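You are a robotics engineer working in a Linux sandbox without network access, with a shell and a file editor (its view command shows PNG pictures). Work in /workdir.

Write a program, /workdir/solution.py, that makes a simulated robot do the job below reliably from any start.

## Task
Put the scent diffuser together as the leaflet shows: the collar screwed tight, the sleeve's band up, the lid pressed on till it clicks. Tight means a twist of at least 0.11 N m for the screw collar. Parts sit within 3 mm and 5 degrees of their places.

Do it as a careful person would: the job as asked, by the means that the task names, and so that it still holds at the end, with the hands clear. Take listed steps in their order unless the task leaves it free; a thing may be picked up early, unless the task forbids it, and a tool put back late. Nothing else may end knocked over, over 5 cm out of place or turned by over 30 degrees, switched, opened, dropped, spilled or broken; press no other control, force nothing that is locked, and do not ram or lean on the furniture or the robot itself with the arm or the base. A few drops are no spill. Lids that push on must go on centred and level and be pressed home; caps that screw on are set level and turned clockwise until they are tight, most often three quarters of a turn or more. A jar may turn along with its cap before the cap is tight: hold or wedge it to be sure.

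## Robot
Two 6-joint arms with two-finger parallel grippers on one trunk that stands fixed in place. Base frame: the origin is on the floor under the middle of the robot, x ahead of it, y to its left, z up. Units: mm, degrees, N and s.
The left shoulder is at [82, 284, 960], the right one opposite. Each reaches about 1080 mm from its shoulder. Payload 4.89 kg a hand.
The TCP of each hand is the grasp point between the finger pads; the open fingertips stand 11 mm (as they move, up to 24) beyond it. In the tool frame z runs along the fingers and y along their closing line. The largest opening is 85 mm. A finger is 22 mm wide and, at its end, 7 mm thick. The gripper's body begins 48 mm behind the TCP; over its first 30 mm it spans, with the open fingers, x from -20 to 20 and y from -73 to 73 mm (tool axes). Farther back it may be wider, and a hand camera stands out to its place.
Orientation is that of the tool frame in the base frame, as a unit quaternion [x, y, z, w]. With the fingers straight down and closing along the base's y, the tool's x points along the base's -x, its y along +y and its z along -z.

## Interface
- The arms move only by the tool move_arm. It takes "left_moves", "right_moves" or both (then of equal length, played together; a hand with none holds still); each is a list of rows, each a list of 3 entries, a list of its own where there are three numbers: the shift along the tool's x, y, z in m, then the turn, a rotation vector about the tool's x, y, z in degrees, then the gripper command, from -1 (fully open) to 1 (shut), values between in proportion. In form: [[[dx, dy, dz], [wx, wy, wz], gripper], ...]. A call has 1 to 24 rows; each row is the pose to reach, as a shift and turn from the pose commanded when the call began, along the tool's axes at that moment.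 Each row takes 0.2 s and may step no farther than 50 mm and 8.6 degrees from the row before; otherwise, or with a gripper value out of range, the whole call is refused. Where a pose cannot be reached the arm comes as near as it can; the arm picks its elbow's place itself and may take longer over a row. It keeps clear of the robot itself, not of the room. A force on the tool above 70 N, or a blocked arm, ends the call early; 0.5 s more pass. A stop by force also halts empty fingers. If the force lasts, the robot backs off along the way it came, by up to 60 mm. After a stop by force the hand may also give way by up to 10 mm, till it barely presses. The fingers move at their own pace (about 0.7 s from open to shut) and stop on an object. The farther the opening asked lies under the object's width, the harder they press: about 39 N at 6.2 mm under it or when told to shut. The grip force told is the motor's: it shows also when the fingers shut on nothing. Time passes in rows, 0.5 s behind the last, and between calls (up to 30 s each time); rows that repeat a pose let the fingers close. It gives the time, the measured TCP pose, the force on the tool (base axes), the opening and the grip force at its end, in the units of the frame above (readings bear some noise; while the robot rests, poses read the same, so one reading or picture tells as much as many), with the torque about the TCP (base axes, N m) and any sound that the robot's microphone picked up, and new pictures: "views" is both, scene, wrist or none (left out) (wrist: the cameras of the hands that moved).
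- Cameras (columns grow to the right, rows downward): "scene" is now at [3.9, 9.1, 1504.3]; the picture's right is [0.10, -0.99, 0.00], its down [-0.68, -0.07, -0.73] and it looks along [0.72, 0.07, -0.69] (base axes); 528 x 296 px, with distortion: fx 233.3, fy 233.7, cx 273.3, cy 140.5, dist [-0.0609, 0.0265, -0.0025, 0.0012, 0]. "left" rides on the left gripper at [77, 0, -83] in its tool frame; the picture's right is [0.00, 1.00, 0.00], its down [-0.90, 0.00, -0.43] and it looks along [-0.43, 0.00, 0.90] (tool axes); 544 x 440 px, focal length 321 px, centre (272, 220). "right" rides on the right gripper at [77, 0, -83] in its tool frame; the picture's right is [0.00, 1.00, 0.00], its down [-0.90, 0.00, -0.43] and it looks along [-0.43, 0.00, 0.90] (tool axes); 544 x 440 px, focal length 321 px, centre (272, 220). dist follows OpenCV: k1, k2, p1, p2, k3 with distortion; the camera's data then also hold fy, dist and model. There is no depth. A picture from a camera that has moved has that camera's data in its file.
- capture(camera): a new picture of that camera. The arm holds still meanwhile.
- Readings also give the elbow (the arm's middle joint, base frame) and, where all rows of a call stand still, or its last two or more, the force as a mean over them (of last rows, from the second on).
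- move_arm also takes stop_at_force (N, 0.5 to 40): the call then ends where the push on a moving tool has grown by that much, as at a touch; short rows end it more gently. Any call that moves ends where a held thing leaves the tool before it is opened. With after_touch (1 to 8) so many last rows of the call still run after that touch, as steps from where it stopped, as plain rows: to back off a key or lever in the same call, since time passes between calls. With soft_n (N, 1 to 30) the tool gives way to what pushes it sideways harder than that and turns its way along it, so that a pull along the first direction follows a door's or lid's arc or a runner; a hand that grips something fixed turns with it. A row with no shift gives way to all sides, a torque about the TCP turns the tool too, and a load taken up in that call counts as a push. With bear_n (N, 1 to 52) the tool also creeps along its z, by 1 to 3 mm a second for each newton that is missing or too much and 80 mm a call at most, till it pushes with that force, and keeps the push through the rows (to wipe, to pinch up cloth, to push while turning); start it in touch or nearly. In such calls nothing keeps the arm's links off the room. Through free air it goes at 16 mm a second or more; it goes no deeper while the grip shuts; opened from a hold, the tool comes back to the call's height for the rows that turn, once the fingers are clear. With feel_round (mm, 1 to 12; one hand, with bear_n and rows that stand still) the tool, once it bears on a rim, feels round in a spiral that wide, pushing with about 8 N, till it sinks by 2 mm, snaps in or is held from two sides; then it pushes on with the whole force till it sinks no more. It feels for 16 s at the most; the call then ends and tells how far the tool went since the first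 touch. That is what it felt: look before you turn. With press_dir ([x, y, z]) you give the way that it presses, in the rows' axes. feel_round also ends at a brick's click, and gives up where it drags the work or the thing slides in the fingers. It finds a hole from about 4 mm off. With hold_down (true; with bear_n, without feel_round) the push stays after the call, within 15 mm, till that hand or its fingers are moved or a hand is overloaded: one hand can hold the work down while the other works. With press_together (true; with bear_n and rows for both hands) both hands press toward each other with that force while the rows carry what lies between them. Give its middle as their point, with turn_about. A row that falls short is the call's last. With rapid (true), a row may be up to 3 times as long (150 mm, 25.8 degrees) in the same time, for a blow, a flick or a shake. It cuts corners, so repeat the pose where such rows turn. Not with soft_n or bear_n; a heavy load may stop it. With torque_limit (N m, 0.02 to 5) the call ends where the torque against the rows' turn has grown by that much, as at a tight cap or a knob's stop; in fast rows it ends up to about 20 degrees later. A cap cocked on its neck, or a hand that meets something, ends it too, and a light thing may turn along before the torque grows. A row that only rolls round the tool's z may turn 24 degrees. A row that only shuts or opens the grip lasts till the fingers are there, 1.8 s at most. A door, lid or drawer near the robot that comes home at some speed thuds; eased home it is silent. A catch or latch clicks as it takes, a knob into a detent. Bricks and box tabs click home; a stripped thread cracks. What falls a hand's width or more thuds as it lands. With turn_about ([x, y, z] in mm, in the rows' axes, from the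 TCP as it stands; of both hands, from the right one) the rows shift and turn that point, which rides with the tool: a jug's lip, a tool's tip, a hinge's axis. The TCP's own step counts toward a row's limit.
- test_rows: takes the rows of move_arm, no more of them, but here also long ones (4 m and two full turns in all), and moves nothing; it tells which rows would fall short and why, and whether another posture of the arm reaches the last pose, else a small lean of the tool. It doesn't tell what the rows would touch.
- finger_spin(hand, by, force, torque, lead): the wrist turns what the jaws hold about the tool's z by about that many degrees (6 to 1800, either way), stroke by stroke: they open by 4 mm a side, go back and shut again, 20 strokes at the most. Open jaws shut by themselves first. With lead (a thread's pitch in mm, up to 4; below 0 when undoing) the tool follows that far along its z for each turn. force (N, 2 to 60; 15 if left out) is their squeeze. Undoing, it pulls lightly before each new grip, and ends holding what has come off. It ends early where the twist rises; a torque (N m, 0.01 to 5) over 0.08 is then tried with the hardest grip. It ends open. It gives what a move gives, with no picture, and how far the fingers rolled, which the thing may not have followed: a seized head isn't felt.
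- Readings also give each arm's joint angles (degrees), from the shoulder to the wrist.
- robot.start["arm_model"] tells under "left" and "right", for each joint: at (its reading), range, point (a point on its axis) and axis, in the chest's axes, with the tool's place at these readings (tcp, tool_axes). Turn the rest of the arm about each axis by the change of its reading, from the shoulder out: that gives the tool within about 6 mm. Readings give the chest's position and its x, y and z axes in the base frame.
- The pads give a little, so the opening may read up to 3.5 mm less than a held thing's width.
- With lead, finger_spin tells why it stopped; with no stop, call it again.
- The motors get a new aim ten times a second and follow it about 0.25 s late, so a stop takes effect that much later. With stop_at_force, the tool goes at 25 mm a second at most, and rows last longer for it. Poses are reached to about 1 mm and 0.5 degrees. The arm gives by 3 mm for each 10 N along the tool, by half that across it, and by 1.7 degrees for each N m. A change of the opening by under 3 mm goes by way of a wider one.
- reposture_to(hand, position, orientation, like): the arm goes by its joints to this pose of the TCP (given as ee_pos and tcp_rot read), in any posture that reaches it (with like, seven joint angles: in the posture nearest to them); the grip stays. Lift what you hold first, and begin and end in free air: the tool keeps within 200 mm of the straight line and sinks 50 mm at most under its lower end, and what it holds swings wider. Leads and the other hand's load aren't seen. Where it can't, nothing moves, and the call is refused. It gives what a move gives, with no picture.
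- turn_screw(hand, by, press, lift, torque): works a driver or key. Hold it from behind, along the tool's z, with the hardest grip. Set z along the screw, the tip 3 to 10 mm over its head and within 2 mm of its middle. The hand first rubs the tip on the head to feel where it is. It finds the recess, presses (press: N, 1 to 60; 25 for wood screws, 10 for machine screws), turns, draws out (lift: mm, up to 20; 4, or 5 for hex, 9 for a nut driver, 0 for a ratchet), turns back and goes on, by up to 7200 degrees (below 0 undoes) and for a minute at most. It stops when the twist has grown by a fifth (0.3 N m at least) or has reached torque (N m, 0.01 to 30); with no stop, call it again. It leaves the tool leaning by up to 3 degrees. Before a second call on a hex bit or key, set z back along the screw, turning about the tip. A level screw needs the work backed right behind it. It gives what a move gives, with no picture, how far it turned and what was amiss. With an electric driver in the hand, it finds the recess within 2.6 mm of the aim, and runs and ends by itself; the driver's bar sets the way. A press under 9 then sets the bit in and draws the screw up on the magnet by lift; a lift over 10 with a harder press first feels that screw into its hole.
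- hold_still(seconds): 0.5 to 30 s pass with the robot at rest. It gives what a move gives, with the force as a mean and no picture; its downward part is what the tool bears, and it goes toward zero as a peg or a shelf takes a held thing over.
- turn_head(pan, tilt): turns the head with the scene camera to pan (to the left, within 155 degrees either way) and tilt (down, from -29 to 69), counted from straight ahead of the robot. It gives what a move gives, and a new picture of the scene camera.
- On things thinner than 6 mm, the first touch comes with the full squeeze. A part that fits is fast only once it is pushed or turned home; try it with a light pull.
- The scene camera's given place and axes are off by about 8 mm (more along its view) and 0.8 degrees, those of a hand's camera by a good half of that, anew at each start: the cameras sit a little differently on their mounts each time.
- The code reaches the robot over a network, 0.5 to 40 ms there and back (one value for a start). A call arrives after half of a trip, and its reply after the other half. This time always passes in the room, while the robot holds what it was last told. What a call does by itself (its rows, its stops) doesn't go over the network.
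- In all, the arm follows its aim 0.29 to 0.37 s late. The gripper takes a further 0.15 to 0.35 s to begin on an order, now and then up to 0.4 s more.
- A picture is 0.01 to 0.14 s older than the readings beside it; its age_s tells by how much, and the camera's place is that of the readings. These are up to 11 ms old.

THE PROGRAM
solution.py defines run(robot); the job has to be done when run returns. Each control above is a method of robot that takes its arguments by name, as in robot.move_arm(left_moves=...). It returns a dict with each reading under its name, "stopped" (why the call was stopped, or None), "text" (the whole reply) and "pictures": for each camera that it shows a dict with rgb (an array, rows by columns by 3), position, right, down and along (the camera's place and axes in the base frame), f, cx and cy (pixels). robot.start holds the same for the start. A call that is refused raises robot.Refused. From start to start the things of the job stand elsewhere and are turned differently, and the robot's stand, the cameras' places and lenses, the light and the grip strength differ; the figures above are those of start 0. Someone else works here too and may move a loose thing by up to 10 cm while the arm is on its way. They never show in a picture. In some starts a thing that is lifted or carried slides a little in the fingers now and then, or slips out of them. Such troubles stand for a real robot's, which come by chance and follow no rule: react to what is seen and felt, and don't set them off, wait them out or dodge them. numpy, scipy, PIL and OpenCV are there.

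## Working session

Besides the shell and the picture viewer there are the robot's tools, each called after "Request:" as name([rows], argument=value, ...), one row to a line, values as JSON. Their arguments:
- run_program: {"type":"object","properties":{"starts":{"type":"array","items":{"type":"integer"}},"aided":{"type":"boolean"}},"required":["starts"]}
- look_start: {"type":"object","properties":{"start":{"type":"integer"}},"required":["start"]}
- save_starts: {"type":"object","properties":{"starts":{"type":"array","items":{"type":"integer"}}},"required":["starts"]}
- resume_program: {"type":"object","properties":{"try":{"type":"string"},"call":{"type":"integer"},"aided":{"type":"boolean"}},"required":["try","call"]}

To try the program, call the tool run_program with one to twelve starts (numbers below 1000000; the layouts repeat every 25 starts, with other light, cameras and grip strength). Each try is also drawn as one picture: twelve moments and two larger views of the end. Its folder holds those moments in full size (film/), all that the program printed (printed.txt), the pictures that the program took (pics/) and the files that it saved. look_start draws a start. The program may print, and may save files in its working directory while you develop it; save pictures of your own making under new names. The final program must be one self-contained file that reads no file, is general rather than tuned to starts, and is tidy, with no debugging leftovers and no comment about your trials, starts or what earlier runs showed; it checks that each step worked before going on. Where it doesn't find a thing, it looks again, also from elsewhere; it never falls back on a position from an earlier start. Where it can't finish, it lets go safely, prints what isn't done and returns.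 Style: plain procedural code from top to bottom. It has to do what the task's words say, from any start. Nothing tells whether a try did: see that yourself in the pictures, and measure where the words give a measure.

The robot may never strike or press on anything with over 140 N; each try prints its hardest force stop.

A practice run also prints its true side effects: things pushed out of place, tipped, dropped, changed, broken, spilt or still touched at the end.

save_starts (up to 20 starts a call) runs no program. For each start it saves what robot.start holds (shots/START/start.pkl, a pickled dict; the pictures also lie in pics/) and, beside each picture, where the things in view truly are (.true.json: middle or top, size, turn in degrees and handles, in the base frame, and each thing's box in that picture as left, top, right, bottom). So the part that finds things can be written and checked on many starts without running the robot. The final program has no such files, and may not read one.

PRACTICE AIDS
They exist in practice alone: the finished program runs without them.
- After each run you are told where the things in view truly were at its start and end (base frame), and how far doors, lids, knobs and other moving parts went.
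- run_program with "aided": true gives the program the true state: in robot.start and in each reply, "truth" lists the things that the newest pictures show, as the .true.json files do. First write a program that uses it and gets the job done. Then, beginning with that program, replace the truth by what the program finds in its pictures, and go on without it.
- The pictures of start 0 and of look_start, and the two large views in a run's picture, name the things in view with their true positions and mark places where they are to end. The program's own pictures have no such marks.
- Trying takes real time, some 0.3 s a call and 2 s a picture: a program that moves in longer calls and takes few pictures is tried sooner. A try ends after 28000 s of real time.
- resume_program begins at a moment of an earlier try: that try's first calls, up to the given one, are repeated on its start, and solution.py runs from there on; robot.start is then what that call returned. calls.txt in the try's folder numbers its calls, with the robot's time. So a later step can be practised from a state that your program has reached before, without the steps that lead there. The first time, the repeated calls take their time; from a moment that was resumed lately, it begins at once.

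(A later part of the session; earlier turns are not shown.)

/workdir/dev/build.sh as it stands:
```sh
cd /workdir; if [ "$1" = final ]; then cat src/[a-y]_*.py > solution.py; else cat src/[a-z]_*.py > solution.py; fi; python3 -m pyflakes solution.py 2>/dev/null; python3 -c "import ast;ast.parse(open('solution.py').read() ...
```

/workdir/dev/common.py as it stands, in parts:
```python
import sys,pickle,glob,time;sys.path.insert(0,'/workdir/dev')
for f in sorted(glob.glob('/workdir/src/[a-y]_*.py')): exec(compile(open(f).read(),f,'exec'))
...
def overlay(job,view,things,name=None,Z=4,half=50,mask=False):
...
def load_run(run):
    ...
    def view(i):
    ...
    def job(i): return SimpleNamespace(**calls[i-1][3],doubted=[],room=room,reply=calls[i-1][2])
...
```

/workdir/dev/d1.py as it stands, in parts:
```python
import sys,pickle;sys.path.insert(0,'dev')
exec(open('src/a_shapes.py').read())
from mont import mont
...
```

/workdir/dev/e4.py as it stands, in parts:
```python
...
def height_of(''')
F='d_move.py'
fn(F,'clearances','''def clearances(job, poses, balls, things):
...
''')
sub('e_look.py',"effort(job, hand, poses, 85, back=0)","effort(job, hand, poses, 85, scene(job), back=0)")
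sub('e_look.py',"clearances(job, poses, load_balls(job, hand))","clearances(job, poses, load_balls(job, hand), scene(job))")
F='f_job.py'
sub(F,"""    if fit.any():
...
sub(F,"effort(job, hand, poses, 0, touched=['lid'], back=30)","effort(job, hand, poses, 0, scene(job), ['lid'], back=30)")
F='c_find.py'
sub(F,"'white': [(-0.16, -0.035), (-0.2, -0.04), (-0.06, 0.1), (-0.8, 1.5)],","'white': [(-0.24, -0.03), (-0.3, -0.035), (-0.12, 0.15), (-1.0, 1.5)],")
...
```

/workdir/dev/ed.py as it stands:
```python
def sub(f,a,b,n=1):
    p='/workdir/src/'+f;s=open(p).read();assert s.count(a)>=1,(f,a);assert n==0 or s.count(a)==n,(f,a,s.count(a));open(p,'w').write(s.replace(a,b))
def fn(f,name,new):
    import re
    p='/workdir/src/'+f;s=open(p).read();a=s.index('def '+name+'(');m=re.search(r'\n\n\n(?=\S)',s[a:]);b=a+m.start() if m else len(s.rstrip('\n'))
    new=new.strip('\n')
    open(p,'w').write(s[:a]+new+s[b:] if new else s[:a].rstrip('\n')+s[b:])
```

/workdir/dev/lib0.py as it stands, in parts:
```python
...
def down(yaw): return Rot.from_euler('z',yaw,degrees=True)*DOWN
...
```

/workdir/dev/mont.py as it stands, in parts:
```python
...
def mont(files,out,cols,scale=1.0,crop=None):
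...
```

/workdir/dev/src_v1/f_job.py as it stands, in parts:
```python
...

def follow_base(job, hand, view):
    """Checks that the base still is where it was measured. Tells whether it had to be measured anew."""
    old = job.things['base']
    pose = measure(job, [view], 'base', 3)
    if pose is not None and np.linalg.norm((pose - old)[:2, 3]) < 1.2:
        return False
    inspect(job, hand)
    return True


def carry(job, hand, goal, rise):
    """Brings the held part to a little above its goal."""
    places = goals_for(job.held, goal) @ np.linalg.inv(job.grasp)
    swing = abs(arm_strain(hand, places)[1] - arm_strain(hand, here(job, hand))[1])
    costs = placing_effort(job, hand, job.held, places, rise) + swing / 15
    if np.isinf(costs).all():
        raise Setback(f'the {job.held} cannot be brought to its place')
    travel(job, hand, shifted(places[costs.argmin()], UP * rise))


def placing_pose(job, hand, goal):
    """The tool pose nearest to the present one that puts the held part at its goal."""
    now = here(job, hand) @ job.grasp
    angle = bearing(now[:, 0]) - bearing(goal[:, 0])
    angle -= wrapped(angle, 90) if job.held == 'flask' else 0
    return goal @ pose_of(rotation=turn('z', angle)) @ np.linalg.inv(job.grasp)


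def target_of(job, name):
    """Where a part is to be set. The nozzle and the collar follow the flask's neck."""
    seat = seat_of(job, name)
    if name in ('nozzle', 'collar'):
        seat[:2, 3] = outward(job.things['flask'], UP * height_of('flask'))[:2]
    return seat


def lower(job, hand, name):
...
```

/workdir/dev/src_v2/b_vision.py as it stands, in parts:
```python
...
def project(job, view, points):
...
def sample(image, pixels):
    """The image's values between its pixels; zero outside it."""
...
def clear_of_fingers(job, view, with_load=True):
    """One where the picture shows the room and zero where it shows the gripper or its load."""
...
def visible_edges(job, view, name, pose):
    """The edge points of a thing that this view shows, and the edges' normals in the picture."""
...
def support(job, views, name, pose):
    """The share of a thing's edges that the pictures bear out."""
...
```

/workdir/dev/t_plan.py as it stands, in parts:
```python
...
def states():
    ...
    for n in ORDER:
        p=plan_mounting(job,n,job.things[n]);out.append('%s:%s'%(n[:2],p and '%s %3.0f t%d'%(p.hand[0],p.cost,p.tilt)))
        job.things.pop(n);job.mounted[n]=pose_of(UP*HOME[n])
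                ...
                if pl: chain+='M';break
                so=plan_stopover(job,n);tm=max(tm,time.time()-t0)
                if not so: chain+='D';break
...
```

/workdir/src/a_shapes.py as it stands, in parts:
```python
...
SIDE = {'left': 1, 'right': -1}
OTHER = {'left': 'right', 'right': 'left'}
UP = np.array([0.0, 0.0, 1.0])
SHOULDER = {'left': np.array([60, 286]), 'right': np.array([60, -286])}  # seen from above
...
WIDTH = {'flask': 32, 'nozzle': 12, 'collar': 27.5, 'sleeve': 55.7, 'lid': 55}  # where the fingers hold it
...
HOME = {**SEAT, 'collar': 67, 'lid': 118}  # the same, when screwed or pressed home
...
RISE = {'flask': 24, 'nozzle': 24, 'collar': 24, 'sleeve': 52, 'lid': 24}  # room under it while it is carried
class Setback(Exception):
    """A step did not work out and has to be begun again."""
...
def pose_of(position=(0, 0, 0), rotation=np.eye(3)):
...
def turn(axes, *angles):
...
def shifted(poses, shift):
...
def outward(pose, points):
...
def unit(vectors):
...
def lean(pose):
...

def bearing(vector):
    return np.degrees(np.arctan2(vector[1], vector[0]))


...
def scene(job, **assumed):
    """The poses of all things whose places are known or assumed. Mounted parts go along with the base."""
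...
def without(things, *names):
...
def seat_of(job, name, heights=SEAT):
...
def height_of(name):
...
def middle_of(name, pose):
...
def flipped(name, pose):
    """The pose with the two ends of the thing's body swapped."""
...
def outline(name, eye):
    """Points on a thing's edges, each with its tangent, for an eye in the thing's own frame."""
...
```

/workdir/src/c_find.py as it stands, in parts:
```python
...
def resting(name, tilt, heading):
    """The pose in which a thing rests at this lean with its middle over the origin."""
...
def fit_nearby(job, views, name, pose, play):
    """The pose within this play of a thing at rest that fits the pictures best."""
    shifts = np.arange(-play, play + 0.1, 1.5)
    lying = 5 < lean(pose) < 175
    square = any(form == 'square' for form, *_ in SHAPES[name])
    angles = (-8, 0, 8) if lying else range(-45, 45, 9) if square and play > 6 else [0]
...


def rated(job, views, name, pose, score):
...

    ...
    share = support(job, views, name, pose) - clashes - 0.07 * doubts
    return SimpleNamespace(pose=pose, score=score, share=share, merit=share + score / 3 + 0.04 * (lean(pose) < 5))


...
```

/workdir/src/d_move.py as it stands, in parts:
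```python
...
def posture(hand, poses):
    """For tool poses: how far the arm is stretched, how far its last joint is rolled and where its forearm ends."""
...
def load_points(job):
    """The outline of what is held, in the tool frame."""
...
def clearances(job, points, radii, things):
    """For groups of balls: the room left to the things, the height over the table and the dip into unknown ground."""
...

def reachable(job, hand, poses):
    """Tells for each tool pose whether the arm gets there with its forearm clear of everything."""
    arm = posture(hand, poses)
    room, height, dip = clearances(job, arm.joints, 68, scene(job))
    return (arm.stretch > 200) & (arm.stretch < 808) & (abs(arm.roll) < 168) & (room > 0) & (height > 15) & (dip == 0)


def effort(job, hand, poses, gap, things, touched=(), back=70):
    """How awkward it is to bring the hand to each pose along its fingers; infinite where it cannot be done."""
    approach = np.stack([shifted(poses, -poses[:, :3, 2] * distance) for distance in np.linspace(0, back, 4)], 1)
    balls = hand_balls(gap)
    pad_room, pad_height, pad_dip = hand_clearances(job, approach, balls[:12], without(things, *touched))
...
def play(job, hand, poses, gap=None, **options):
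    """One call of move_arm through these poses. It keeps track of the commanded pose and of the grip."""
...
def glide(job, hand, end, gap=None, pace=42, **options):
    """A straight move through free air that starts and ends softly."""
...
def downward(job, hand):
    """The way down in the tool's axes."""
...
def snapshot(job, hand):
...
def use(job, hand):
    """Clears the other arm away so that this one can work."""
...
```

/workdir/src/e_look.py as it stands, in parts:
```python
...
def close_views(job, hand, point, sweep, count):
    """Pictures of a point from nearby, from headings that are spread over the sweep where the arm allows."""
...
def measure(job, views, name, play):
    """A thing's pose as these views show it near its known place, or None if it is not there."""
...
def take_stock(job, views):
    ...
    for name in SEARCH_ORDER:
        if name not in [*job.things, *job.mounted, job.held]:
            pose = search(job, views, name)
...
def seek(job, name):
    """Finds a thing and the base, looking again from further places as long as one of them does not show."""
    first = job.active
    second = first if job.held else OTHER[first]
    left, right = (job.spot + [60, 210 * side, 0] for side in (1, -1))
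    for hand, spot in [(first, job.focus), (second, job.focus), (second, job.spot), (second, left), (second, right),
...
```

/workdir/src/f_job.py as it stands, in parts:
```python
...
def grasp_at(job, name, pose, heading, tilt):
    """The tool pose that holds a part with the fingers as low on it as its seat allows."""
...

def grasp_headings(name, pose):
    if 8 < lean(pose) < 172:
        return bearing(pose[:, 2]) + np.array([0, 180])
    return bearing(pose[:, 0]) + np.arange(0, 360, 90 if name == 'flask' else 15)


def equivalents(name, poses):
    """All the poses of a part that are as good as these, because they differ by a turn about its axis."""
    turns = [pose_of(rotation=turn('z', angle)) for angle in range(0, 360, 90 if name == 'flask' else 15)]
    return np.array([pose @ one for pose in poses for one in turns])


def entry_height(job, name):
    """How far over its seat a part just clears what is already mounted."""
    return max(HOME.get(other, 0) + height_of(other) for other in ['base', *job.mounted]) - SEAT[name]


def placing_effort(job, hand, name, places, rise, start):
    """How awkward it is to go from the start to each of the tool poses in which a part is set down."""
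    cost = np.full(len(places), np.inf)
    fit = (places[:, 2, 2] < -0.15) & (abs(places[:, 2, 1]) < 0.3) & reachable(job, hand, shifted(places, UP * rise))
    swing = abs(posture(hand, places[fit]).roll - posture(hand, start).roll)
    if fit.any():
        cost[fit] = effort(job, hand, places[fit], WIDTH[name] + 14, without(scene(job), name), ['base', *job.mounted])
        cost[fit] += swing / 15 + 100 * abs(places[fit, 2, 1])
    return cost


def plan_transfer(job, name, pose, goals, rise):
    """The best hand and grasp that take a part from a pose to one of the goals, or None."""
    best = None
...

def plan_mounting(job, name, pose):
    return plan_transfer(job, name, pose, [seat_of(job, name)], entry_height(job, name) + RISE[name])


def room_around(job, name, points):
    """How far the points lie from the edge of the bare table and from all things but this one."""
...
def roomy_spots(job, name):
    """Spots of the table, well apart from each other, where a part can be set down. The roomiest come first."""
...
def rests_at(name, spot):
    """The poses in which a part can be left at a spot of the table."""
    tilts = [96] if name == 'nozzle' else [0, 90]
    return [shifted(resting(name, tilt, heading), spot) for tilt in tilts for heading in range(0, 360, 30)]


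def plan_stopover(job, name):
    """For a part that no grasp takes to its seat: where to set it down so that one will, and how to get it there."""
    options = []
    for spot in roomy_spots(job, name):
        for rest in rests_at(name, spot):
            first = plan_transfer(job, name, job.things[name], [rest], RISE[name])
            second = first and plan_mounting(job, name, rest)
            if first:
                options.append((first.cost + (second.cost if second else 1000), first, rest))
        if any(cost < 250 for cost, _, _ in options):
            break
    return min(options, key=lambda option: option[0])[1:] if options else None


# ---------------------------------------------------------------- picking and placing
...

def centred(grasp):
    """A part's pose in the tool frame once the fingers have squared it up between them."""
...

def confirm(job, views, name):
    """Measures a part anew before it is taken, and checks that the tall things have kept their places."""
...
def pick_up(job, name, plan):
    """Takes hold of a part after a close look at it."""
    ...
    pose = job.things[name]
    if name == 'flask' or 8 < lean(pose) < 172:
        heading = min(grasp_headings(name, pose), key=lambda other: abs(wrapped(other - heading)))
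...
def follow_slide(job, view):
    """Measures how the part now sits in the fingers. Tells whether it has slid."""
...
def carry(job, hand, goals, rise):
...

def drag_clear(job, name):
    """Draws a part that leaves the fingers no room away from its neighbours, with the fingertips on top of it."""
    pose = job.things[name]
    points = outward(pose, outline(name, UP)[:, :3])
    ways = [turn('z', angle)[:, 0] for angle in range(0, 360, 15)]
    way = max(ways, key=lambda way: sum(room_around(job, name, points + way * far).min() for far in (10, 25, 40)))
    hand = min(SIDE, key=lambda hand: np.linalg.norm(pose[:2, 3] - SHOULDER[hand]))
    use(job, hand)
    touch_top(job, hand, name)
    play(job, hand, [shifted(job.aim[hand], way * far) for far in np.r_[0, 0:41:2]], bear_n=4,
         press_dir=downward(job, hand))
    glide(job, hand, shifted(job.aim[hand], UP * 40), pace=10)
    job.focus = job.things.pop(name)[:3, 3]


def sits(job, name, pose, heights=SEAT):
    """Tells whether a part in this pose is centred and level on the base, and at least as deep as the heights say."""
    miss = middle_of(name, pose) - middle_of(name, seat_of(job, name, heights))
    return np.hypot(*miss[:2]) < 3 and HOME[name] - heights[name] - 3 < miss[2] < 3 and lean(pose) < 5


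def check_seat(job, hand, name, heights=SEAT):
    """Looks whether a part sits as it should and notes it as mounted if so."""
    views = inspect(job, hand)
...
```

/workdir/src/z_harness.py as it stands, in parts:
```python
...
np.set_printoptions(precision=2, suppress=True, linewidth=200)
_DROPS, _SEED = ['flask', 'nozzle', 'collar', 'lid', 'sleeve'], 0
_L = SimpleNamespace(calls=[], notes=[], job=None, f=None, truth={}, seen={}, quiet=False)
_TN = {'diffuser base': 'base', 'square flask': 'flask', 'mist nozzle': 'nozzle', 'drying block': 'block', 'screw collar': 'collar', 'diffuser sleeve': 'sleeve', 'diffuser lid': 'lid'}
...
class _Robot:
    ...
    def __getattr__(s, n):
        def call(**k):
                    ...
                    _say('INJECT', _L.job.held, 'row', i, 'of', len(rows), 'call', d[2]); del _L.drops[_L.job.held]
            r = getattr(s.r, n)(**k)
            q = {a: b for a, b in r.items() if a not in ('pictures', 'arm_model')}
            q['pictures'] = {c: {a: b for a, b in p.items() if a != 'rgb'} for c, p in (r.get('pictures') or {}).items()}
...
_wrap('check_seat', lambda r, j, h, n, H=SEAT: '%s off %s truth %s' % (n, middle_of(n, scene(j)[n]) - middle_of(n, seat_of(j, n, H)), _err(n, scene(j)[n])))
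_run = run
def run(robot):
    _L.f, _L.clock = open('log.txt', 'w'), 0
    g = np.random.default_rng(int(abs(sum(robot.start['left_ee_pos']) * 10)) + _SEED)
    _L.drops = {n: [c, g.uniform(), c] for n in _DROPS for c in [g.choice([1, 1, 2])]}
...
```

```bash
cd /workdir && cat > dev/tmp.py <<'EOF'
import sys,re;sys.path.insert(0,'/workdir/dev')
from ed import *
fn('d_move.py','reachable','''
def reachable(job, hand, poses):
    """Tells for each tool pose whether the arm gets there with its forearm clear of everything."""
    arm = posture(hand, poses)
    fits = np.array((arm.stretch > 200) & (arm.stretch < 808) & (abs(arm.roll) < 168))
    low = fits & (arm.joints[..., 0, 2] < job.table + 230)
    if low.any():
        room, height, dip = clearances(job, arm.joints[low], 68, scene(job))
        fits[low] = (room > 0) & (height > 15) & (dip == 0)
    return fits
''')
fn('f_job.py','grasp_headings','''
def grasp_headings(name, pose):
    """The headings from which a part can be taken. The light nozzle turns into line as the fingers close."""
    if lies(pose):
        return bearing(pose[:, 2]) + np.add.outer((0, 180), range(-30, 31, 15) if name == 'nozzle' else 0).ravel()
    return bearing(pose[:, 0]) + np.arange(0, 360, 90 if name == 'flask' else 15)


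def centred(grasp):
    """A part's pose in the tool frame once the fingers have squared it up between them."""
    y, z = np.array([0.0, 1.0, 0.0]), unit(grasp[:3, 2] * [1, 0, 1])
    along = -grasp[:3, 3] @ grasp[:3, 2]
    return pose_of((grasp[:3, 3] + along * (grasp[:3, 2] - z)) * [1, 0, 1], np.c_[np.cross(y, z), y, z])


def ways_to_take(job, name, pose):
    """The ways in which either hand can take hold of a part in this pose, the handiest first."""
    angles = list(product(grasp_headings(name, pose), range(-70, 46, 5)))
    tools = np.array([grasp_at(job, name, pose, *pair) for pair in angles])
    ways = []
    for hand in SIDE:
        costs = effort(job, hand, tools, WIDTH[name] + 20, scene(job, **{name: pose}), [name])
        costs += 100 * abs(tools[:, :3, 1] @ pose[:3, 2]) + 6 * (hand != job.active)
        ways += [SimpleNamespace(cost=cost, hand=hand, heading=heading, tilt=tilt, tool=tool,
                                 grasp=centred(np.linalg.inv(tool) @ pose))
                 for cost, (heading, tilt), tool in zip(costs, angles, tools) if np.isfinite(cost)]
    return sorted(ways, key=lambda way: way.cost)
''')
s=open('/workdir/src/f_job.py').read();a=s.rindex('def centred(');b=s.index('def confirm(');open('/workdir/src/f_job.py','w').write(s[:a]+s[b:])
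fn('f_job.py','placing_effort','''
def placing_effort(job, hand, name, places, rise, start):
    """How awkward it is to go from the start to each of the tool poses in which a part is set down."""
    cost = np.full(len(places), np.inf)
    fit = (places[:, 2, 2] < -0.15) & (abs(places[:, 2, 1]) < 0.3)
    if fit.any():
        fit[fit] = reachable(job, hand, shifted(places[fit], UP * rise))
    if fit.any():
        swing = abs(posture(hand, places[fit]).roll - posture(hand, start).roll)
        cost[fit] = effort(job, hand, places[fit], WIDTH[name] + 14, without(scene(job), name), ['base', *job.mounted])
        cost[fit] += swing / 15 + 100 * abs(places[fit, 2, 1])
    return cost
''')
fn('f_job.py','plan_transfer','''
def plan_transfer(job, name, ways, goal, rise):
    """The best of these ways to take a part for setting it down in the goal pose, with its whole cost, or None."""
    best, goals = None, equivalents(name, [goal])
    for way in ways:
        if best and way.cost > best.cost:
            break
        lift = max((goal - way.tool @ way.grasp)[2, 3], 0) + rise
        cost = way.cost + placing_effort(job, way.hand, name, goals @ np.linalg.inv(way.grasp), rise, way.tool).min()
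        if cost < (best.cost if best else np.inf) and reachable(job, way.hand, shifted(way.tool, UP * lift)):
            best = SimpleNamespace(**{**vars(way), 'cost': cost})
    return best
''')
fn('f_job.py','plan_mounting','''
def plan_mounting(job, name, pose):
    rise = entry_height(job, name) + RISE[name]
    return plan_transfer(job, name, ways_to_take(job, name, pose), seat_of(job, name), rise)
''')
sub('f_job.py',"for tilt in tilts for heading in range(0, 360, 30)]","for tilt in tilts for heading in range(0, 360 if tilt else 90, 30)]")
sub('f_job.py',"""    return [shifted(resting(name, tilt, heading), spot) for tilt""","""    return [shifted(resting(name, tilt, heading), spot)
            for tilt""")
fn('f_job.py','plan_stopover','''
def plan_stopover(job, name):
    """For a part that no grasp takes to its seat: how to get it to a place from which one will, and that place."""
    ways, options = ways_to_take(job, name, job.things[name]), []
    for spot in roomy_spots(job, name):
        for rest in rests_at(name, spot):
            first = plan_transfer(job, name, ways, rest, RISE[name])
            if first:
                second = plan_mounting(job, name, rest)
                options.append((first.cost + (second.cost if second else 1000), first, rest))
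        if any(cost < 350 for cost, _, _ in options):
            break
    return min(options, key=lambda option: option[0])[1:] if options else None
''')
sub('f_job.py',"if name == 'flask' or 8 < lean(pose) < 172:","if name == 'flask' or lies(pose):")
sub('c_find.py',"    lying = 5 < lean(pose) < 175\n","    lying = lies(pose)\n")
sub('a_shapes.py',"def bearing(","def lies(pose):\n    return 8 < lean(pose) < 172\n\n\ndef bearing(")
fn('f_job.py','drag_clear','''
def drag_clear(job, name):
    """Draws a part that the fingers cannot get round to a handier place, with the fingertips on top of it."""
    pose = job.things[name]
    hand = min(SIDE, key=lambda hand: np.linalg.norm(pose[:2, 3] - SHOULDER[hand]))
    points = outward(pose, outline(name, UP)[:, :3])
    rolls = lies(pose) and name != 'flask'
    angles = bearing(pose[:, 2]) + np.arange(0, 360, 180 if rolls else 15)
    best_merit, path = -np.inf, None
    for angle in angles:
        shifts = np.outer(np.arange(0, 89, 4), turn('z', angle)[:, 0])
        room = room_around(job, name, points + shifts[:, None]).min(1)
        far = np.linalg.norm((middle_of(name, pose) + shifts)[:, :2] - SHOULDER[hand], axis=1)
        merit = np.minimum(room, 35) + 3 * np.minimum.accumulate(room) - np.maximum(far - 850, 0) / 2
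        if merit[5:].max() > best_merit:
            best_merit, path = merit[5:].max(), shifts[:6 + merit[5:].argmax()]
    use(job, hand)
    touch_top(job, hand, name)
    play(job, hand, [shifted(job.aim[hand], shift) for shift in [path[0], *path]], bear_n=4,
         press_dir=downward(job, hand))
    glide(job, hand, shifted(job.aim[hand], UP * 40), pace=10)
    job.focus = job.things.pop(name)[:3, 3]
''')
EOF
python3 dev/tmp.py; sed -i 's/for S,job in sorted(states(),key=lambda x:x\[0\]):\n    for n in (.sleeve/XX/' dev/t_plan.py; (timeout 560 python3 dev/t_plan.py lying 0 > dev/o1.txt 2>&1 &) ; time python3 dev/t_plan.py normal | head -8; sleep 240; cat dev/o1.txt
```

```text
0 fl:l  39 t5 | no:l  52 t10 | co:l  52 t10 | l t8 s110 | sl:r  55 t10 | li:l  29 t10
1 fl:r  33 t0 | no:l  50 t10 | co:r  24 t0 | r t0 s180 | sl:r  83 t10 | li:r  21 t0
2 fl:r  32 t0 | no:r  65 t15 | co:l  34 t0 | l t0 s180 | sl:r  34 t0 | li:l   5 t0
3 fl:l  42 t5 | no:l  69 t20 | co:l  34 t0 | l t0 s180 | sl:l  28 t0 | li:r  53 t20
4 fl:l  27 t0 | no:l  75 t20 | co:l  16 t0 | l t0 s180 | sl:r  34 t0 | li:l   1 t0
5 fl:r  50 t0 | no:r  55 t10 | co:r  94 t10 | r t0 s180 | sl:r  39 t0 | li:r  13 t0
6 fl:l  65 t0 | no:l  83 t25 | co:l  30 t0 | l t0 s180 | sl:l  68 t20 | li:l  14 t0
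7 fl:r  35 t0 | no:l  58 t10 | co:r  44 t10 | r t0 s180 | sl:r  36 t0 | li:r   8 t0
2 flask 90 D [ 756. -105.  756.] room 7
3 nozzle 96 D [943. -72. 748.] room 3
4 nozzle 96 D [1007.   -3.  751.] room 18
5 nozzle 96 D [977. -55. 750.] room 3
6 nozzle 96 D [1046.   63.  749.] room 9
10 lid 155 D [689. -90. 757.] room 10
10 lid 90 D [747. -13. 768.] room 13
12 flask 90 D [591. -22. 755.] room 13
14 sleeve 90 D [934. -62. 767.] room 9
15 lid 155 D [798.  62. 756.] room 14
17 nozzle 96 D [830. -39. 750.] room 1
19 nozzle 96 D [955. -73. 748.] room 20
20 nozzle 96 D [834. -67. 748.] room 4
21 nozzle 96 D [978. 111. 749.] room 15
22 nozzle 96 D [1014.  -64.  750.] room 8
22 collar 90 D [774.  13. 754.] room 4
('collar', 90, 'D') 1
('collar', 90, 'M') 21
('collar', 90, 'sM') 1
('collar', 180, 'sM') 23
('flask', 90, 'D') 2
('flask', 90, 'M') 5
('flask', 90, 'sM') 16
('lid', 90, 'D') 1
('lid', 90, 'M') 21
('lid', 90, 'sM') 1
('lid', 155, 'D') 2
('lid', 155, 'sM') 21
('lid', 180, 'sM') 23
('nozzle', 96, 'D') 9
('nozzle', 96, 'M') 3
('nozzle', 96, 'sM') 11
('sleeve', 90, 'D') 1
('sleeve', 90, 'M') 21
('sleeve', 90, 'sM') 1
('sleeve', 180, 'sM') 23
5.277079343795776
real	0m15.725s
user	0m14.503s
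sys	0m1.077s
```

```bash
cd /workdir && cat >> dev/t_plan.py <<'EOF'
if __name__=='__main__' and sys.argv[1]=='nozzle':
  import collections
  g=np.random.default_rng(int(sys.argv[2]));C=collections.Counter();n='nozzle';ims=[]
  for S,job in sorted(states(),key=lambda x:x[0]):
    for m in ('sleeve','collar'):
        if lean(job.things[m])>90: job.things[m]=flipped(m,job.things[m])
    job.things.pop('flask');job.mounted['flask']=pose_of(UP*10);home=job.things.pop(n)
    for rep in range(3):
        for _ in range(100):
            a=g.uniform(0,6.28);p=shifted(resting(n,96,g.uniform(0,360)),[*(home[:2,3]+g.uniform(30,110)*np.array([np.cos(a),np.sin(a)])),job.table])
            pts=outward(p,outline(n,UP)[:,:3])
            if room_around(job,n,pts).min()>0.1: break
        ways=ways_to_take(job,n,p);job.things[n]=p
        ok=bool(plan_mounting(job,n,p) or plan_stopover(job,n))
        sv=job.things;job.things={n:p,'base':shifted(sv['base'],[-2000,0,0])};free=len(ways_to_take(job,n,p));job.things=sv
        C[ok,len(ways)>0,free>0]+=1
        if not ok: print(S,middle_of(n,p).round(),'hd %.0f'%bearing(p[:,2]),'block',(job.things['block'][:2,3]-middle_of(n,p)[:2]).round(),'room %.0f'%room_around(job,n,pts).min(),len(ways),free,flush=True)
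        job.things.pop(n)
  print(C)
EOF
time python3 dev/t_plan.py nozzle 0
```

```text
0 [950.  80. 743.] hd 12 block [-55.  69.] room 24 0 60
3 [909.  32. 748.] hd 71 block [ 31. -21.] room 4 0 89
3 [958.  68. 748.] hd -21 block [-18. -57.] room 15 0 42
4 [996.  21. 751.] hd 173 block [-21.  44.] room 2 0 26
4 [991.  16. 751.] hd -28 block [-16.  49.] room 1 0 34
5 [988. -17. 750.] hd -96 block [-77. -20.] room 24 0 6
5 [ 917. -141.  750.] hd -175 block [ -5. 104.] room 2 0 54
5 [944. -23. 750.] hd -57 block [-33. -15.] room 3 0 41
6 [930.   9. 749.] hd 93 block [45. 19.] room 10 0 52
6 [1006.    2.  749.] hd 81 block [-31.  26.] room 1 0 0
6 [958. 100. 749.] hd -149 block [ 17. -72.] room 19 0 54
7 [972.  55. 749.] hd 133 block [-72.  19.] room 19 0 33
11 [956. -97. 749.] hd -176 block [-42.  39.] room 4 0 58
13 [765. -77. 749.] hd 70 block [64. 34.] room 13 0 268
13 [884. -51. 749.] hd -148 block [-55.   8.] room 7 0 91
14 [925.  -9. 749.] hd 170 block [-72.  74.] room 15 0 87
15 [865. -10. 749.] hd -30 block [-3. 40.] room 2 0 134
18 [1101.   25.  749.] hd -179 block [-89.  15.] room 15 0 0
18 [1097.  -11.  749.] hd 171 block [-84.  51.] room 11 0 0
18 [985. -47. 749.] hd 106 block [28. 87.] room 28 0 2
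19 [943. -31. 748.] hd 171 block [-57. -29.] room 11 0 85
22 [1058.  -81.  750.] hd 59 block [-99. -15.] room 51 0 0
Counter({(True, True, True): 47, (False, False, True): 18, (False, False, False): 4})
real	0m45.743s
user	0m45.701s
sys	0m0.096s
```

```bash
cd /workdir && cat > dev/tmp.py <<'EOF'
import sys,re;sys.path.insert(0,'/workdir/dev')
from ed import *
sub('z_harness.py',"_DROPS, _SEED = ['flask', 'nozzle', 'collar', 'lid', 'sleeve'], 0\n","_DROPS, _SEED, _LAY = [], 0, ['flask', 'nozzle', 'collar', 'lid', 'sleeve']\n")
sub('z_harness.py',"_run = run\n","""_mount = mount
def mount(job, name):
    if name in _LAY and name in job.things:
        _LAY.remove(name)
        ways = ways_to_take(job, name, job.things[name])
        rests = [rest for spot in roomy_spots(job, name)[:3] for rest in rests_at(name, spot) if lies(rest)]
        for k in _L.g.permutation(len(rests)):
            plan = plan_transfer(job, name, ways, rests[k], RISE[name])
            if plan and plan.cost < 200:
                _say('LAY', name, round(plan.cost), plan.hand, plan.tilt, middle_of(name, rests[k]), bearing(rests[k][:, 2]))
                pick_up(job, name, plan); set_down(job, plan.hand, [rests[k]])
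                job.focus = job.things.pop(name)[:3, 3]; seek(job, name); drag_clear(job, name)
                break
    return _mount(job, name)
_run = run
""")
sub('z_harness.py',"    g = np.random","    g = _L.g = np.random")
EOF
python3 dev/tmp.py; sh dev/build.sh
```

```text
1569 solution.py
```

Request:
run_program(starts=[57,58], aided=true)

```text
start 57: the program ran to its end; ended at 3374 s after 1422 calls; force stops 0; side effects: none; picture: runs/025_start57/film.png
truly, at the start (base frame, mm): diffuser base middle [863.0, -70.0, 759.0], turned -46.0 degrees; square flask middle [611.0, 13.0, 773.0], turned -109.0 degrees; mist nozzle middle [900.0, 74.0, 782.0], turned 109.0 degrees; diffuser sleeve middle [734.0, -139.0, 787.0], turned -105.0 degrees; screw collar middle [807.0, 135.0, 747.0], turned 2.0 degrees; diffuser lid middle [770.0, 57.0, 754.0], turned 12.0 degrees; face cloth middle [619.0, -424.0, 853.0], its own corners [[622.0, -246.0, 853.0], [447.0, -414.0, 854.0], [616.0, -593.0, 853.0], [790.0, -424.0, 854.0]], 100% lying open; drying block middle [900.0, 74.0, 765.0], turned -161.0 degrees; small spray bottle middle [803.0, -563.0, 962.0], turned -135.0 degrees
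truly, at the end (base frame, mm): diffuser base middle [863.0, -70.0, 759.0], turned -46.0 degrees; square flask middle [863.0, -70.0, 783.0], turned 43.0 degrees; mist nozzle middle [864.0, -70.0, 808.0], turned 99.0 degrees; diffuser sleeve middle [726.0, -58.0, 768.0], turned 0.0 degrees; screw collar middle [863.0, -70.0, 814.0], turned -161.0 degrees; diffuser lid middle [770.0, 57.0, 754.0], turned 12.0 degrees; face cloth middle [619.0, -424.0, 853.0], its own corners [[622.0, -246.0, 853.0], [447.0, -414.0, 854.0], [616.0, -593.0, 853.0], [790.0, -424.0, 854.0]], 100% lying open; small spray bottle middle [803.0, -563.0, 962.0], turned -135.0 degrees
251 Setback: the collar lies the other way round
561 Setback: the base cannot be measured
679 Setback: the base cannot be measured
802 Setback: the base cannot be measured
925 Setback: the base cannot be measured
1046 Setback: the base cannot be measured
1167 Setback: the base cannot be measured
1286 Setback: the base cannot be measured
1410 Setback: the base cannot be measured
1422 Not done: set the sleeve on, set the lid on, press the lid home

start 58: the program ran to its end; ended at 3598 s after 1502 calls; force stops 0; side effects: none; picture: runs/025_start58/film.png
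truly, at the start (base frame, mm): diffuser base middle [713.0, -109.0, 759.0], turned 60.0 degrees; square flask middle [826.0, 72.0, 773.0], turned 5.0 degrees; diffuser sleeve middle [785.0, -212.0, 787.0], turned -93.0 degrees; screw collar middle [569.0, -32.0, 747.0], turned 107.0 degrees; diffuser lid middle [614.0, 32.0, 754.0], turned 47.0 degrees; face cloth middle [584.0, -459.0, 853.0], its own corners [[586.0, -281.0, 853.0], [411.0, -450.0, 854.0], [580.0, -628.0, 853.0], [755.0, -460.0, 854.0]], 100% lying open; small spray bottle middle [768.0, -598.0, 962.0], turned -135.0 degrees; folded teal t-shirt middle [939.0, 195.0, 771.0], turned -134.0 degrees; folded teal t-shirt middle [940.0, 199.0, 750.0], turned -136.0 degrees; leaflet middle [1018.0, -219.0, 873.0], turned -136.0 degrees
truly, at the end (base frame, mm): diffuser base middle [713.0, -108.0, 759.0], turned 61.0 degrees; square flask middle [713.0, -108.0, 783.0], turned -30.0 degrees; mist nozzle middle [714.0, -108.0, 808.0], turned 180.0 degrees; diffuser sleeve middle [752.0, 59.0, 768.0], turned -150.0 degrees; screw collar middle [713.0, -108.0, 814.0], turned -129.0 degrees; diffuser lid middle [614.0, 32.0, 754.0], turned 47.0 degrees; face cloth middle [584.0, -459.0, 853.0], its own corners [[586.0, -281.0, 853.0], [411.0, -450.0, 854.0], [580.0, -628.0, 853.0], [755.0, -460.0, 854.0]], 100% lying open; small spray bottle trigger middle [790.0, -577.0, 1030.0], turned to -0.0 degrees (shut 0.0, open 20.0); small spray bottle middle [768.0, -598.0, 962.0], turned -135.0 degrees
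truly, parts that move: small spray bottle trigger turns from 0 (shut) to 20 (open) degrees: -0 at the start, -0 to -0 on the way, -0 at the end
224 Setback: the collar lies the other way round
545 Setback: the base cannot be measured
678 Setback: the base cannot be measured
811 Setback: the base cannot be measured
943 Setback: the base cannot be measured
1087 Setback: the base cannot be measured
1222 Setback: the base cannot be measured
1355 Setback: the base cannot be measured
1492 Setback: the base cannot be measured
1502 Not done: set the sleeve on, set the lid on, press the lid home
```

```bash
cd /workdir; grep -v "search .* None" runs/025_start57/log.txt | grep -vE "follow_slide|measure (flask|nozzle|collar)|   call .*force on the tool" | cut -c1-165 | awk '$1>=36 && $1<=565'
```

```text
 37    92 calibrate_on_parts right [-2.68  5.03 -2.5   0.09  0.48  0.  ] ba[ 0.  -0.9 -1.4] bl[ 0.  -1.  -0.9] sl[ 1.1 -0.9  1.2] fl[-0.  -1.  -0.5] co[ 0.3 -0.8 -0.
 47   117 calibrate_on_parts left [ 0.4  -2.04  1.67  0.29 -0.15  0.33] ba[0.2 0.3 0.1] bl[0.2 0.3 0.7] sl[1.1 0.1 1.1] fl[0.2 0.  0.2] co[0.4 0.5 1.1] li[0.5 0.1 1.
 47   117 LAY flask 166 right -55 [669.6   61.86 756.1 ] -30.000000000000036
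 61   149 pick_up flask [ 1.  -0.1 -0.7] lean 0.1/0 yaw -0.3 gap 31.7 
 70   170 set_down done 
 83   192 search flask [ 0.5 -1.4 -0.8] lean 91.2/90 yaw 4.3 0.82 (11s)
 94   227 !! TRUTH flask moved [-13. -15.   0.] to [656.0, 48.0, 756.0] tilt 90 -> 90 down 
 94   227    call left [655.2, 47.7, 795.9] F [1.2, 1.8, 3.1] T [0.05, -0.04, 0.02] gap 0.0   {'bear_n': 4}
 95   229 drag_clear flask 
108   251 search flask [0.2 0.6 0.7] lean 91.0/90 yaw 5.7 0.83 (11s)
108   251 plan_mounting flask ('right', 136, -30, -50) 
113   277 measure base [-0.1 -1.  -1.4] lean 0.0/0 yaw 0.3 0.82 
127   302 pick_up flask [ 1.5 -0.6 -0.9] lean 91.3/90 yaw -0.2 gap 31.8 
133   314 measure base [ 0.6 -1.7 -1.4] lean 0.0/0 yaw -0.0 0.70 
141   328    call right [854.2, -62.5, 807.1] F [0.0, 1.7, 5.6] T [0.05, 0.09, -0.02] gap 31.8   {'bear_n': 7}
141   328 insert flask off seat [-0.09 -0.3   2.4 ] 
148   342 measure base [-0.3 -0.9 -1.4] lean 0.0/0 yaw 0.3 0.80 
148   342 check_seat flask off [ 0.99 -0.93 -0.48] truth [ 0.6 -0.8 -1.6] lean 0.6/0 yaw 0.5 
148   342 plan_mounting nozzle ('left', 60, 345, 10) 
154   363 measure base [-0.1  0.3  0.1] lean 0.0/0 yaw 0.9 0.72 
164   383 pick_up nozzle [ 0.5 -0.1  0.8] lean 0.3/0 gap 12.0 
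167   389 measure base [-0.2  0.4  0.1] lean 0.0/0 yaw 0.3 0.76 
179   408 insert nozzle off seat [ 0.73 -0.7   0.33] 
185   419 measure base [-0.2  0.1  0.1] lean 0.0/0 yaw 0.1 0.73 
185   419 check_seat nozzle off [0.35 0.12 0.85] truth [0.2 0.3 1.2] lean 0.4/0 
185   419 LAY collar 174 left -50 [657.6   13.86 754.  ] 89.99999999999999
195   441 pick_up collar [-0.1  0.1 -0.2] lean 0.1/0 gap 27.9 
207   462 set_down done 
220   484 search collar [0.7 0.7 0.2] lean 89.5/90 0.67 (4s)
228   505 !! TRUTH collar moved [-1. 10.  1.] to [659.0, 23.0, 755.0] tilt 90 -> 128 down 
228   505    call left [661.7, 33.9, 792.4] F [-0.2, 0.7, 2.9] T [0.01, 0.02, -0.07] gap 0.0   {'bear_n': 4}
229   507 !! TRUTH collar moved [-1. 12. -7.] to [658.0, 35.0, 748.0] tilt 128 -> 180 down 
229   507 drag_clear collar 
241   528 search collar [ 0.9  0.2 -0.1] lean 0.0/180 0.88 
241   528 plan_mounting collar ('right', 24, 30, 0) 
247   546 measure base [-0.  -1.  -1.4] lean 0.0/0 yaw 2.6 0.79 
251   555 PRINT Setback: the collar lies the other way round
265   580 search collar [ 0.7 -1.2 -0.8] lean 180.0/180 0.92 
265   580 plan_mounting collar None 
265   580 plan_stopover collar ('left', 129, 390, -50, array([661.35,  20.35, 754.  ]), array([-0.5 , -0.87,  0.  ])) (4s)
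278   616 pick_up collar [0.9 0.1 0.3] lean 180.0/180 gap 27.4 
289   638 set_down done 
289   638 plan_mounting collar ('left', 142, -120, -50) 
293   647 measure base [-0.1  0.4  0.1] lean 0.0/0 yaw 2.5 0.73 
303   670 pick_up collar [ 0.5  1.1 -1. ] lean 89.9/90 gap 27.9 
308   681 measure base [-0.4  0.2  0.1] lean 0.0/0 yaw 0.5 0.65 
315   694 insert collar off seat [ 2.11 -1.51  1.04] 
322   707 measure base [-0.2  0.3  0.1] lean 0.0/0 yaw 0.6 0.73 
322   707 check_seat collar off [ 0.96 -0.44 -0.05] truth [ 0.7 -0.2  0.8] lean 0.4/0 
322   707 plan_strokes ('right', 0, np.int64(100), np.int64(180)) 
328   724 measure base [-0.2 -1.1 -1.4] lean 0.0/0 yaw 2.0 0.78 
328   724 check_seat collar off [ 0.83 -0.38  0.08] truth [ 0.6 -1.5 -0.5] lean 0.4/0 
390   863    call right [863.3, -71.5, 831.4] F [-0.9, 0.5, 0.6] T [-0.01, 0.05, -0.07] gap 28.1  the torque grew by the amount as {'bear_n': 8}
397   876    call right [863.6, -70.7, 830.0] F [-0.5, -0.5, 0.6] T [-0.01, -0.02, -0.03] gap 27.7  the torque grew by the amount as {'bear_n': 8}
397   876 turn_collar True 0.2 grip 22.5 
403   887 measure base [ 0.5 -1.3 -1.4] lean 0.0/0 yaw 1.6 0.78 
403   887 check_seat collar off [ 0.11 -0.09  0.82] truth [ 0.6 -1.3  0.2] lean 0.0/0 
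403   887 LAY sleeve 156 right -60 [693.6  -34.14 768.1 ] -30.000000000000036
407   896 measure sleeve [ 1.  -1.  -0.4] lean 0.0/0 0.89 
409   900 measure sleeve [ 0.9 -1.1 -0. ] lean 0.0/0 0.89 
416   913 pick_up sleeve [ 0.4 -1.1 -0. ] lean 0.1/0 gap 56.0 
428   937 set_down done 
440   958 search sleeve [-0.1 -0.7 -0.6] lean 90.2/90 0.89 (23s)
448   998 !! TRUTH sleeve moved [10. -7.  0.] to [705.0, -40.0, 768.0] tilt 90 -> 90 down 
448   998    call right [712.5, -44.4, 819.4] F [-1.7, 1.6, 3.8] T [0.02, 0.03, -0.03] gap 0.1   {'bear_n': 4}
449  1000 drag_clear sleeve 
461  1021 search sleeve [-0.2 -0.6 -0.5] lean 90.2/90 0.90 (19s)
461  1021 plan_mounting sleeve ('right', 110, -30, -35) 
465  1050 measure base [ 0.5 -1.1 -1.4] lean 0.0/0 yaw 1.9 0.79 
470  1059 measure sleeve [ 0.1 -0.6 -0.9] lean 89.7/90 0.90 
472  1063 measure sleeve [-0.  -0.7 -0.8] lean 89.6/90 0.89 
478  1074 pick_up sleeve [ 1.  -0.7 -0.8] lean 89.6/90 gap 55.8 
481  1082 measure base None 0.00 
487  1095 measure base None 0.00 
520  1170 search base [ 0.3 -0.9 -0.2] lean 0.0/0 yaw -4.8 0.80 
524  1182 measure base None 0.00 
556  1255 search base [ 0.3 -1.  -0.2] lean 0.0/0 yaw -3.0 0.78 
561  1268 measure base None 0.00 
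561  1268 PRINT Setback: the base cannot be measured
```

```bash
cd /workdir && cat > dev/tmp.py <<'EOF'
exec(open('dev/common.py').read())
R=load_run('025_start57');ims=[]
for i in [i for i in sorted(R.views) if 480<=i<=487][:3]:
    job=R.job(i);v=R.view(i);v.load=load_points(job)
    ims.append(overlay(job,v,{'sleeve':v.tool@job.grasp,'base':job.things['base']},Z=0.8,mask=True))
mont(ims,'dev/o.png',3)
EOF
python3 dev/tmp.py; grep -v "search .* None" runs/025_start58/log.txt | grep -E "LAY|TRUTH|PRINT|search|plan_|insert|drag" | cut -c1-150 | awk '$1>=46 && $1<=470'
```

```text
 79   184 search flask [0.8 1.  0.5] lean 90.4/90 yaw -6.2 0.81 (9s)
 86   212 !! TRUTH flask moved [  8. -11.   0.] to [769.0, 96.0, 756.0] tilt 90 -> 90 down 
 87   214 drag_clear flask 
 99   234 search flask [-0.7  0.8  0.8] lean 90.7/90 yaw -40.7 0.84 (10s)
 99   234 plan_mounting flask ('right', 136, -60, -55) 
132   310 insert flask off seat [-0.5  -0.28  0.14] 
138   321 plan_mounting nozzle ('right', 60, 15, 15) 
159   364 insert nozzle off seat [-0.29  0.49  0.33] 
165   375 LAY collar 156 left 45 [761.02 107.74 754.9 ] -90.00000000000001
198   442 search collar [-0.7  0.   0.9] lean 87.0/90 0.68 (3s)
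203   458 !! TRUTH collar moved [  0. -10.   1.] to [756.0, 98.0, 755.0] tilt 90 -> 128 down 
204   460 !! TRUTH collar moved [  0. -10.  -7.] to [756.0, 88.0, 748.0] tilt 128 -> 180 down 
204   460 drag_clear collar 
215   479 search collar [-0.5  0.6  0.1] lean 0.0/180 0.88 
215   479 plan_mounting collar ('left', 17, -15, 0) 
224   500 PRINT Setback: the collar lies the other way round
237   523 search collar [-0.4  0.7  0.1] lean 180.0/180 0.91 
237   523 plan_mounting collar None 
237   523 plan_stopover collar ('right', 130, -60, -55, array([752.77,  53.25, 754.9 ]), array([-0.5 ,  0.87,  0.  ])) (2s)
266   592 plan_mounting collar ('right', 121, 120, -30) 
291   646 insert collar off seat [-0.88  0.93  0.69] 
298   659 plan_strokes ('right', 0, np.int64(100), np.int64(180)) 
363   805 LAY sleeve 163 right 45 [749.02  59.74 769.  ] -90.00000000000001
401   882 search sleeve [0.6 0.6 0.3] lean 89.8/90 0.85 (20s)
411   924 !! TRUTH sleeve moved [ 1. 10.  0.] to [749.0, 70.0, 768.0] tilt 90 -> 90 down 
412   926 drag_clear sleeve 
424   946 search sleeve [0.1 0.4 0.5] lean 89.8/90 0.88 (21s)
424   946 plan_mounting sleeve ('left', 109, -90, -25) 
```

View /workdir/dev/o.png

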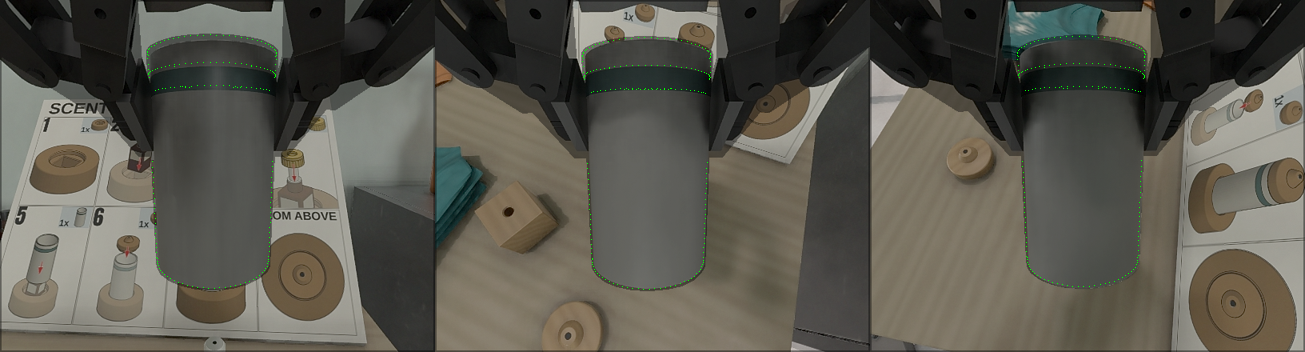

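```bash
cd /workdir && cat > dev/tmp.py <<'EOF'
import sys,re;sys.path.insert(0,'/workdir/dev')
from ed import *
fn('e_look.py','inspect','''
def measure_base(job, hand):
    """Measures the base from nearby with this hand's camera. Gives the pictures, or None if they do not show it."""
    base = job.things['base']
    base[2, 3] = job.level[hand]
    top = max(HOME.get(name, 0) + height_of(name) for name in ['base', *job.mounted])
    views = close_views(job, hand, outward(base, UP * (top / 2 + 10)), 80, 2)
    pose = measure(job, views, 'base', 7.5)
    if pose is None:
        return None
    job.things['base'], job.measured_by = pose, hand
    return views


def inspect(job, hand):
    """Close pictures of the base, which is sought anew if it has left its place."""
    for _ in range(2):
        if 'base' not in job.things:
            seek(job, 'base')
        views = measure_base(job, hand)
        if views:
            return views
        job.focus = job.things.pop('base')[:3, 3]
    raise Setback('the base cannot be measured')
''')
fn('e_look.py','gone','''
def in_sight(job, views, name):
    return sum(len(visible_edges(job, view, name, job.things[name])[0]) for view in views) > 70


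def gone(job, views, name):
    """Tells whether these views look onto a thing's known place and show that it is no longer there."""
    pose = job.things[name]
    points = outward(pose, outline(name, UP)[:, :3])
    views = [view for view in views if sample(clear_of_fingers(job, view), project(job, view, points)).mean() > 0.6]
    return in_sight(job, views, name) and support(job, views, name, fit_nearby(job, views, name, pose, 3)) < 0.42
''')
sub('e_look.py',"""    first = job.active
    second = first if job.held else OTHER[first]
""","""    first, second = job.active, OTHER[job.active]
""")
sub('e_look.py',"[*job.things, *job.mounted, job.held]","[*job.things, *job.mounted]")
fn('f_job.py','insert','''
def follow_base(job, hand, view):
    """Measures the base anew if the view past the held part shows that it has shifted. Tells whether it did so."""
    base = measure(job, [view], 'base', 3)
    if base is None:
        if in_sight(job, [view], 'base') and not measure_base(job, hand) and job.setbacks < 2:
            raise Setback('the base is not where it was')
        return in_sight(job, [view], 'base')
    if np.linalg.norm((base - job.things['base'])[:2, 3]) > 1.5:
        measure_base(job, hand)
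        return True
    return False


def insert(job, hand, name):
    """Carries the held part to its seat and sets it in, beginning again from above where that fails."""
    failures, remeasured = 0, False
    for _ in range(9):
        goal = carry(job, hand, [target_of(job, name)], entry_height(job, name) + RISE[name])
        view = snapshot(job, hand)
        if abs(view.gap - WIDTH[name]) > 3:
            raise Setback(f'the {name} has slipped and hangs askew')
        if follow_slide(job, view):
            continue
        if not remeasured and base_shifted(job, view):
            remeasured = True
            if not measure_base(job, hand) and gone(job, [view], 'base'):
                raise Setback('the base is not where it was')
            continue
        if lower(job, hand, name, goal):
            return
        failures, remeasured = failures + 1, False
        if failures == 3:
            break
    raise Setback(f'the {name} does not go in')
''')
fn('f_job.py','follow_base','''
def base_shifted(job, view):
    """Tells whether a view past the held part shows that the base is off its known place."""
    base = measure(job, [view], 'base', 3)
    if base is None:
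        return in_sight(job, [view], 'base')
    return np.linalg.norm((base - job.things['base'])[:2, 3]) > 1.5
''')
sub('c_find.py',"0.04 * (lean(pose) < 5)","0.02 * (lean(pose) < 5)")
sub('z_harness.py',"[], 0, ['flask', 'nozzle', 'collar', 'lid', 'sleeve']","[], 0, ['nozzle', 'lid', 'sleeve']")
sub('z_harness.py',"plan.cost < 200","plan.cost < 330")
sub('z_harness.py',"            r = getattr(s.r, n)(**k)\n","            if _L.clock > 1900: raise RuntimeError('harness time cap')\n            r = getattr(s.r, n)(**k)\n")
EOF
python3 dev/tmp.py; sh dev/build.sh
```

```text
1589 solution.py
```

Request:
run_program(starts=[57,58], aided=true)

```text
start 57: the program ran to its end; ended at 1020 s after 434 calls; force stops 0; side effects: none; picture: runs/026_start57/film.png
truly, at the start (base frame, mm): diffuser base middle [863.0, -70.0, 759.0], turned -46.0 degrees; square flask middle [611.0, 13.0, 773.0], turned -109.0 degrees; mist nozzle middle [900.0, 74.0, 782.0], turned 109.0 degrees; diffuser sleeve middle [734.0, -139.0, 787.0], turned -105.0 degrees; screw collar middle [807.0, 135.0, 747.0], turned 2.0 degrees; diffuser lid middle [770.0, 57.0, 754.0], turned 12.0 degrees; face cloth middle [619.0, -424.0, 853.0], its own corners [[622.0, -246.0, 853.0], [447.0, -414.0, 854.0], [616.0, -593.0, 853.0], [790.0, -424.0, 854.0]], 100% lying open; drying block middle [900.0, 74.0, 765.0], turned -161.0 degrees; small spray bottle middle [803.0, -563.0, 962.0], turned -135.0 degrees
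truly, at the end (base frame, mm): diffuser base middle [862.0, -73.0, 759.0], turned -49.0 degrees; mist nozzle middle [862.0, -73.0, 808.0], turned 86.0 degrees; diffuser sleeve middle [863.0, -73.0, 817.0], turned 89.0 degrees; diffuser lid middle [863.0, -73.0, 873.0], turned 73.0 degrees; face cloth middle [619.0, -424.0, 853.0], its own corners [[622.0, -246.0, 853.0], [447.0, -414.0, 854.0], [616.0, -593.0, 853.0], [790.0, -424.0, 854.0]], 100% lying open; small spray bottle trigger middle [840.0, -545.0, 1030.0], turned to -0.0 degrees (shut 0.0, open 20.0); small spray bottle middle [814.0, -562.0, 962.0], turned -147.0 degrees
truly, parts that move: small spray bottle trigger turns from 0 (shut) to 20 (open) degrees: -0 at the start, -0 to -0 on the way, -0 at the end
434 The diffuser is put together.

start 58: the program ran to its end; ended at 731 s after 340 calls; force stops 0; side effects: none; picture: runs/026_start58/film.png
truly, at the start (base frame, mm): diffuser base middle [713.0, -109.0, 759.0], turned 60.0 degrees; square flask middle [826.0, 72.0, 773.0], turned 5.0 degrees; diffuser sleeve middle [785.0, -212.0, 787.0], turned -93.0 degrees; screw collar middle [569.0, -32.0, 747.0], turned 107.0 degrees; diffuser lid middle [614.0, 32.0, 754.0], turned 47.0 degrees; face cloth middle [584.0, -459.0, 853.0], its own corners [[586.0, -281.0, 853.0], [411.0, -450.0, 854.0], [580.0, -628.0, 853.0], [755.0, -460.0, 854.0]], 100% lying open; small spray bottle middle [768.0, -598.0, 962.0], turned -135.0 degrees; folded teal t-shirt middle [939.0, 195.0, 771.0], turned -134.0 degrees; folded teal t-shirt middle [940.0, 199.0, 750.0], turned -136.0 degrees; leaflet middle [1018.0, -219.0, 873.0], turned -136.0 degrees
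truly, at the end (base frame, mm): diffuser base middle [713.0, -108.0, 759.0], turned 61.0 degrees; diffuser sleeve middle [713.0, -108.0, 817.0], turned -76.0 degrees; diffuser lid middle [713.0, -108.0, 873.0], turned -73.0 degrees; face cloth middle [584.0, -459.0, 853.0], its own corners [[586.0, -281.0, 853.0], [411.0, -450.0, 854.0], [580.0, -628.0, 853.0], [755.0, -460.0, 854.0]], 100% lying open; small spray bottle trigger middle [790.0, -577.0, 1030.0], turned to -0.0 degrees (shut 0.0, open 20.0); small spray bottle middle [768.0, -598.0, 962.0], turned -135.0 degrees
truly, parts that move: small spray bottle trigger turns from 0 (shut) to 20 (open) degrees: -0 at the start, -0 to -0 on the way, -0 at the end
211 Setback: there is no free way for the hand
340 The diffuser is put together.
```

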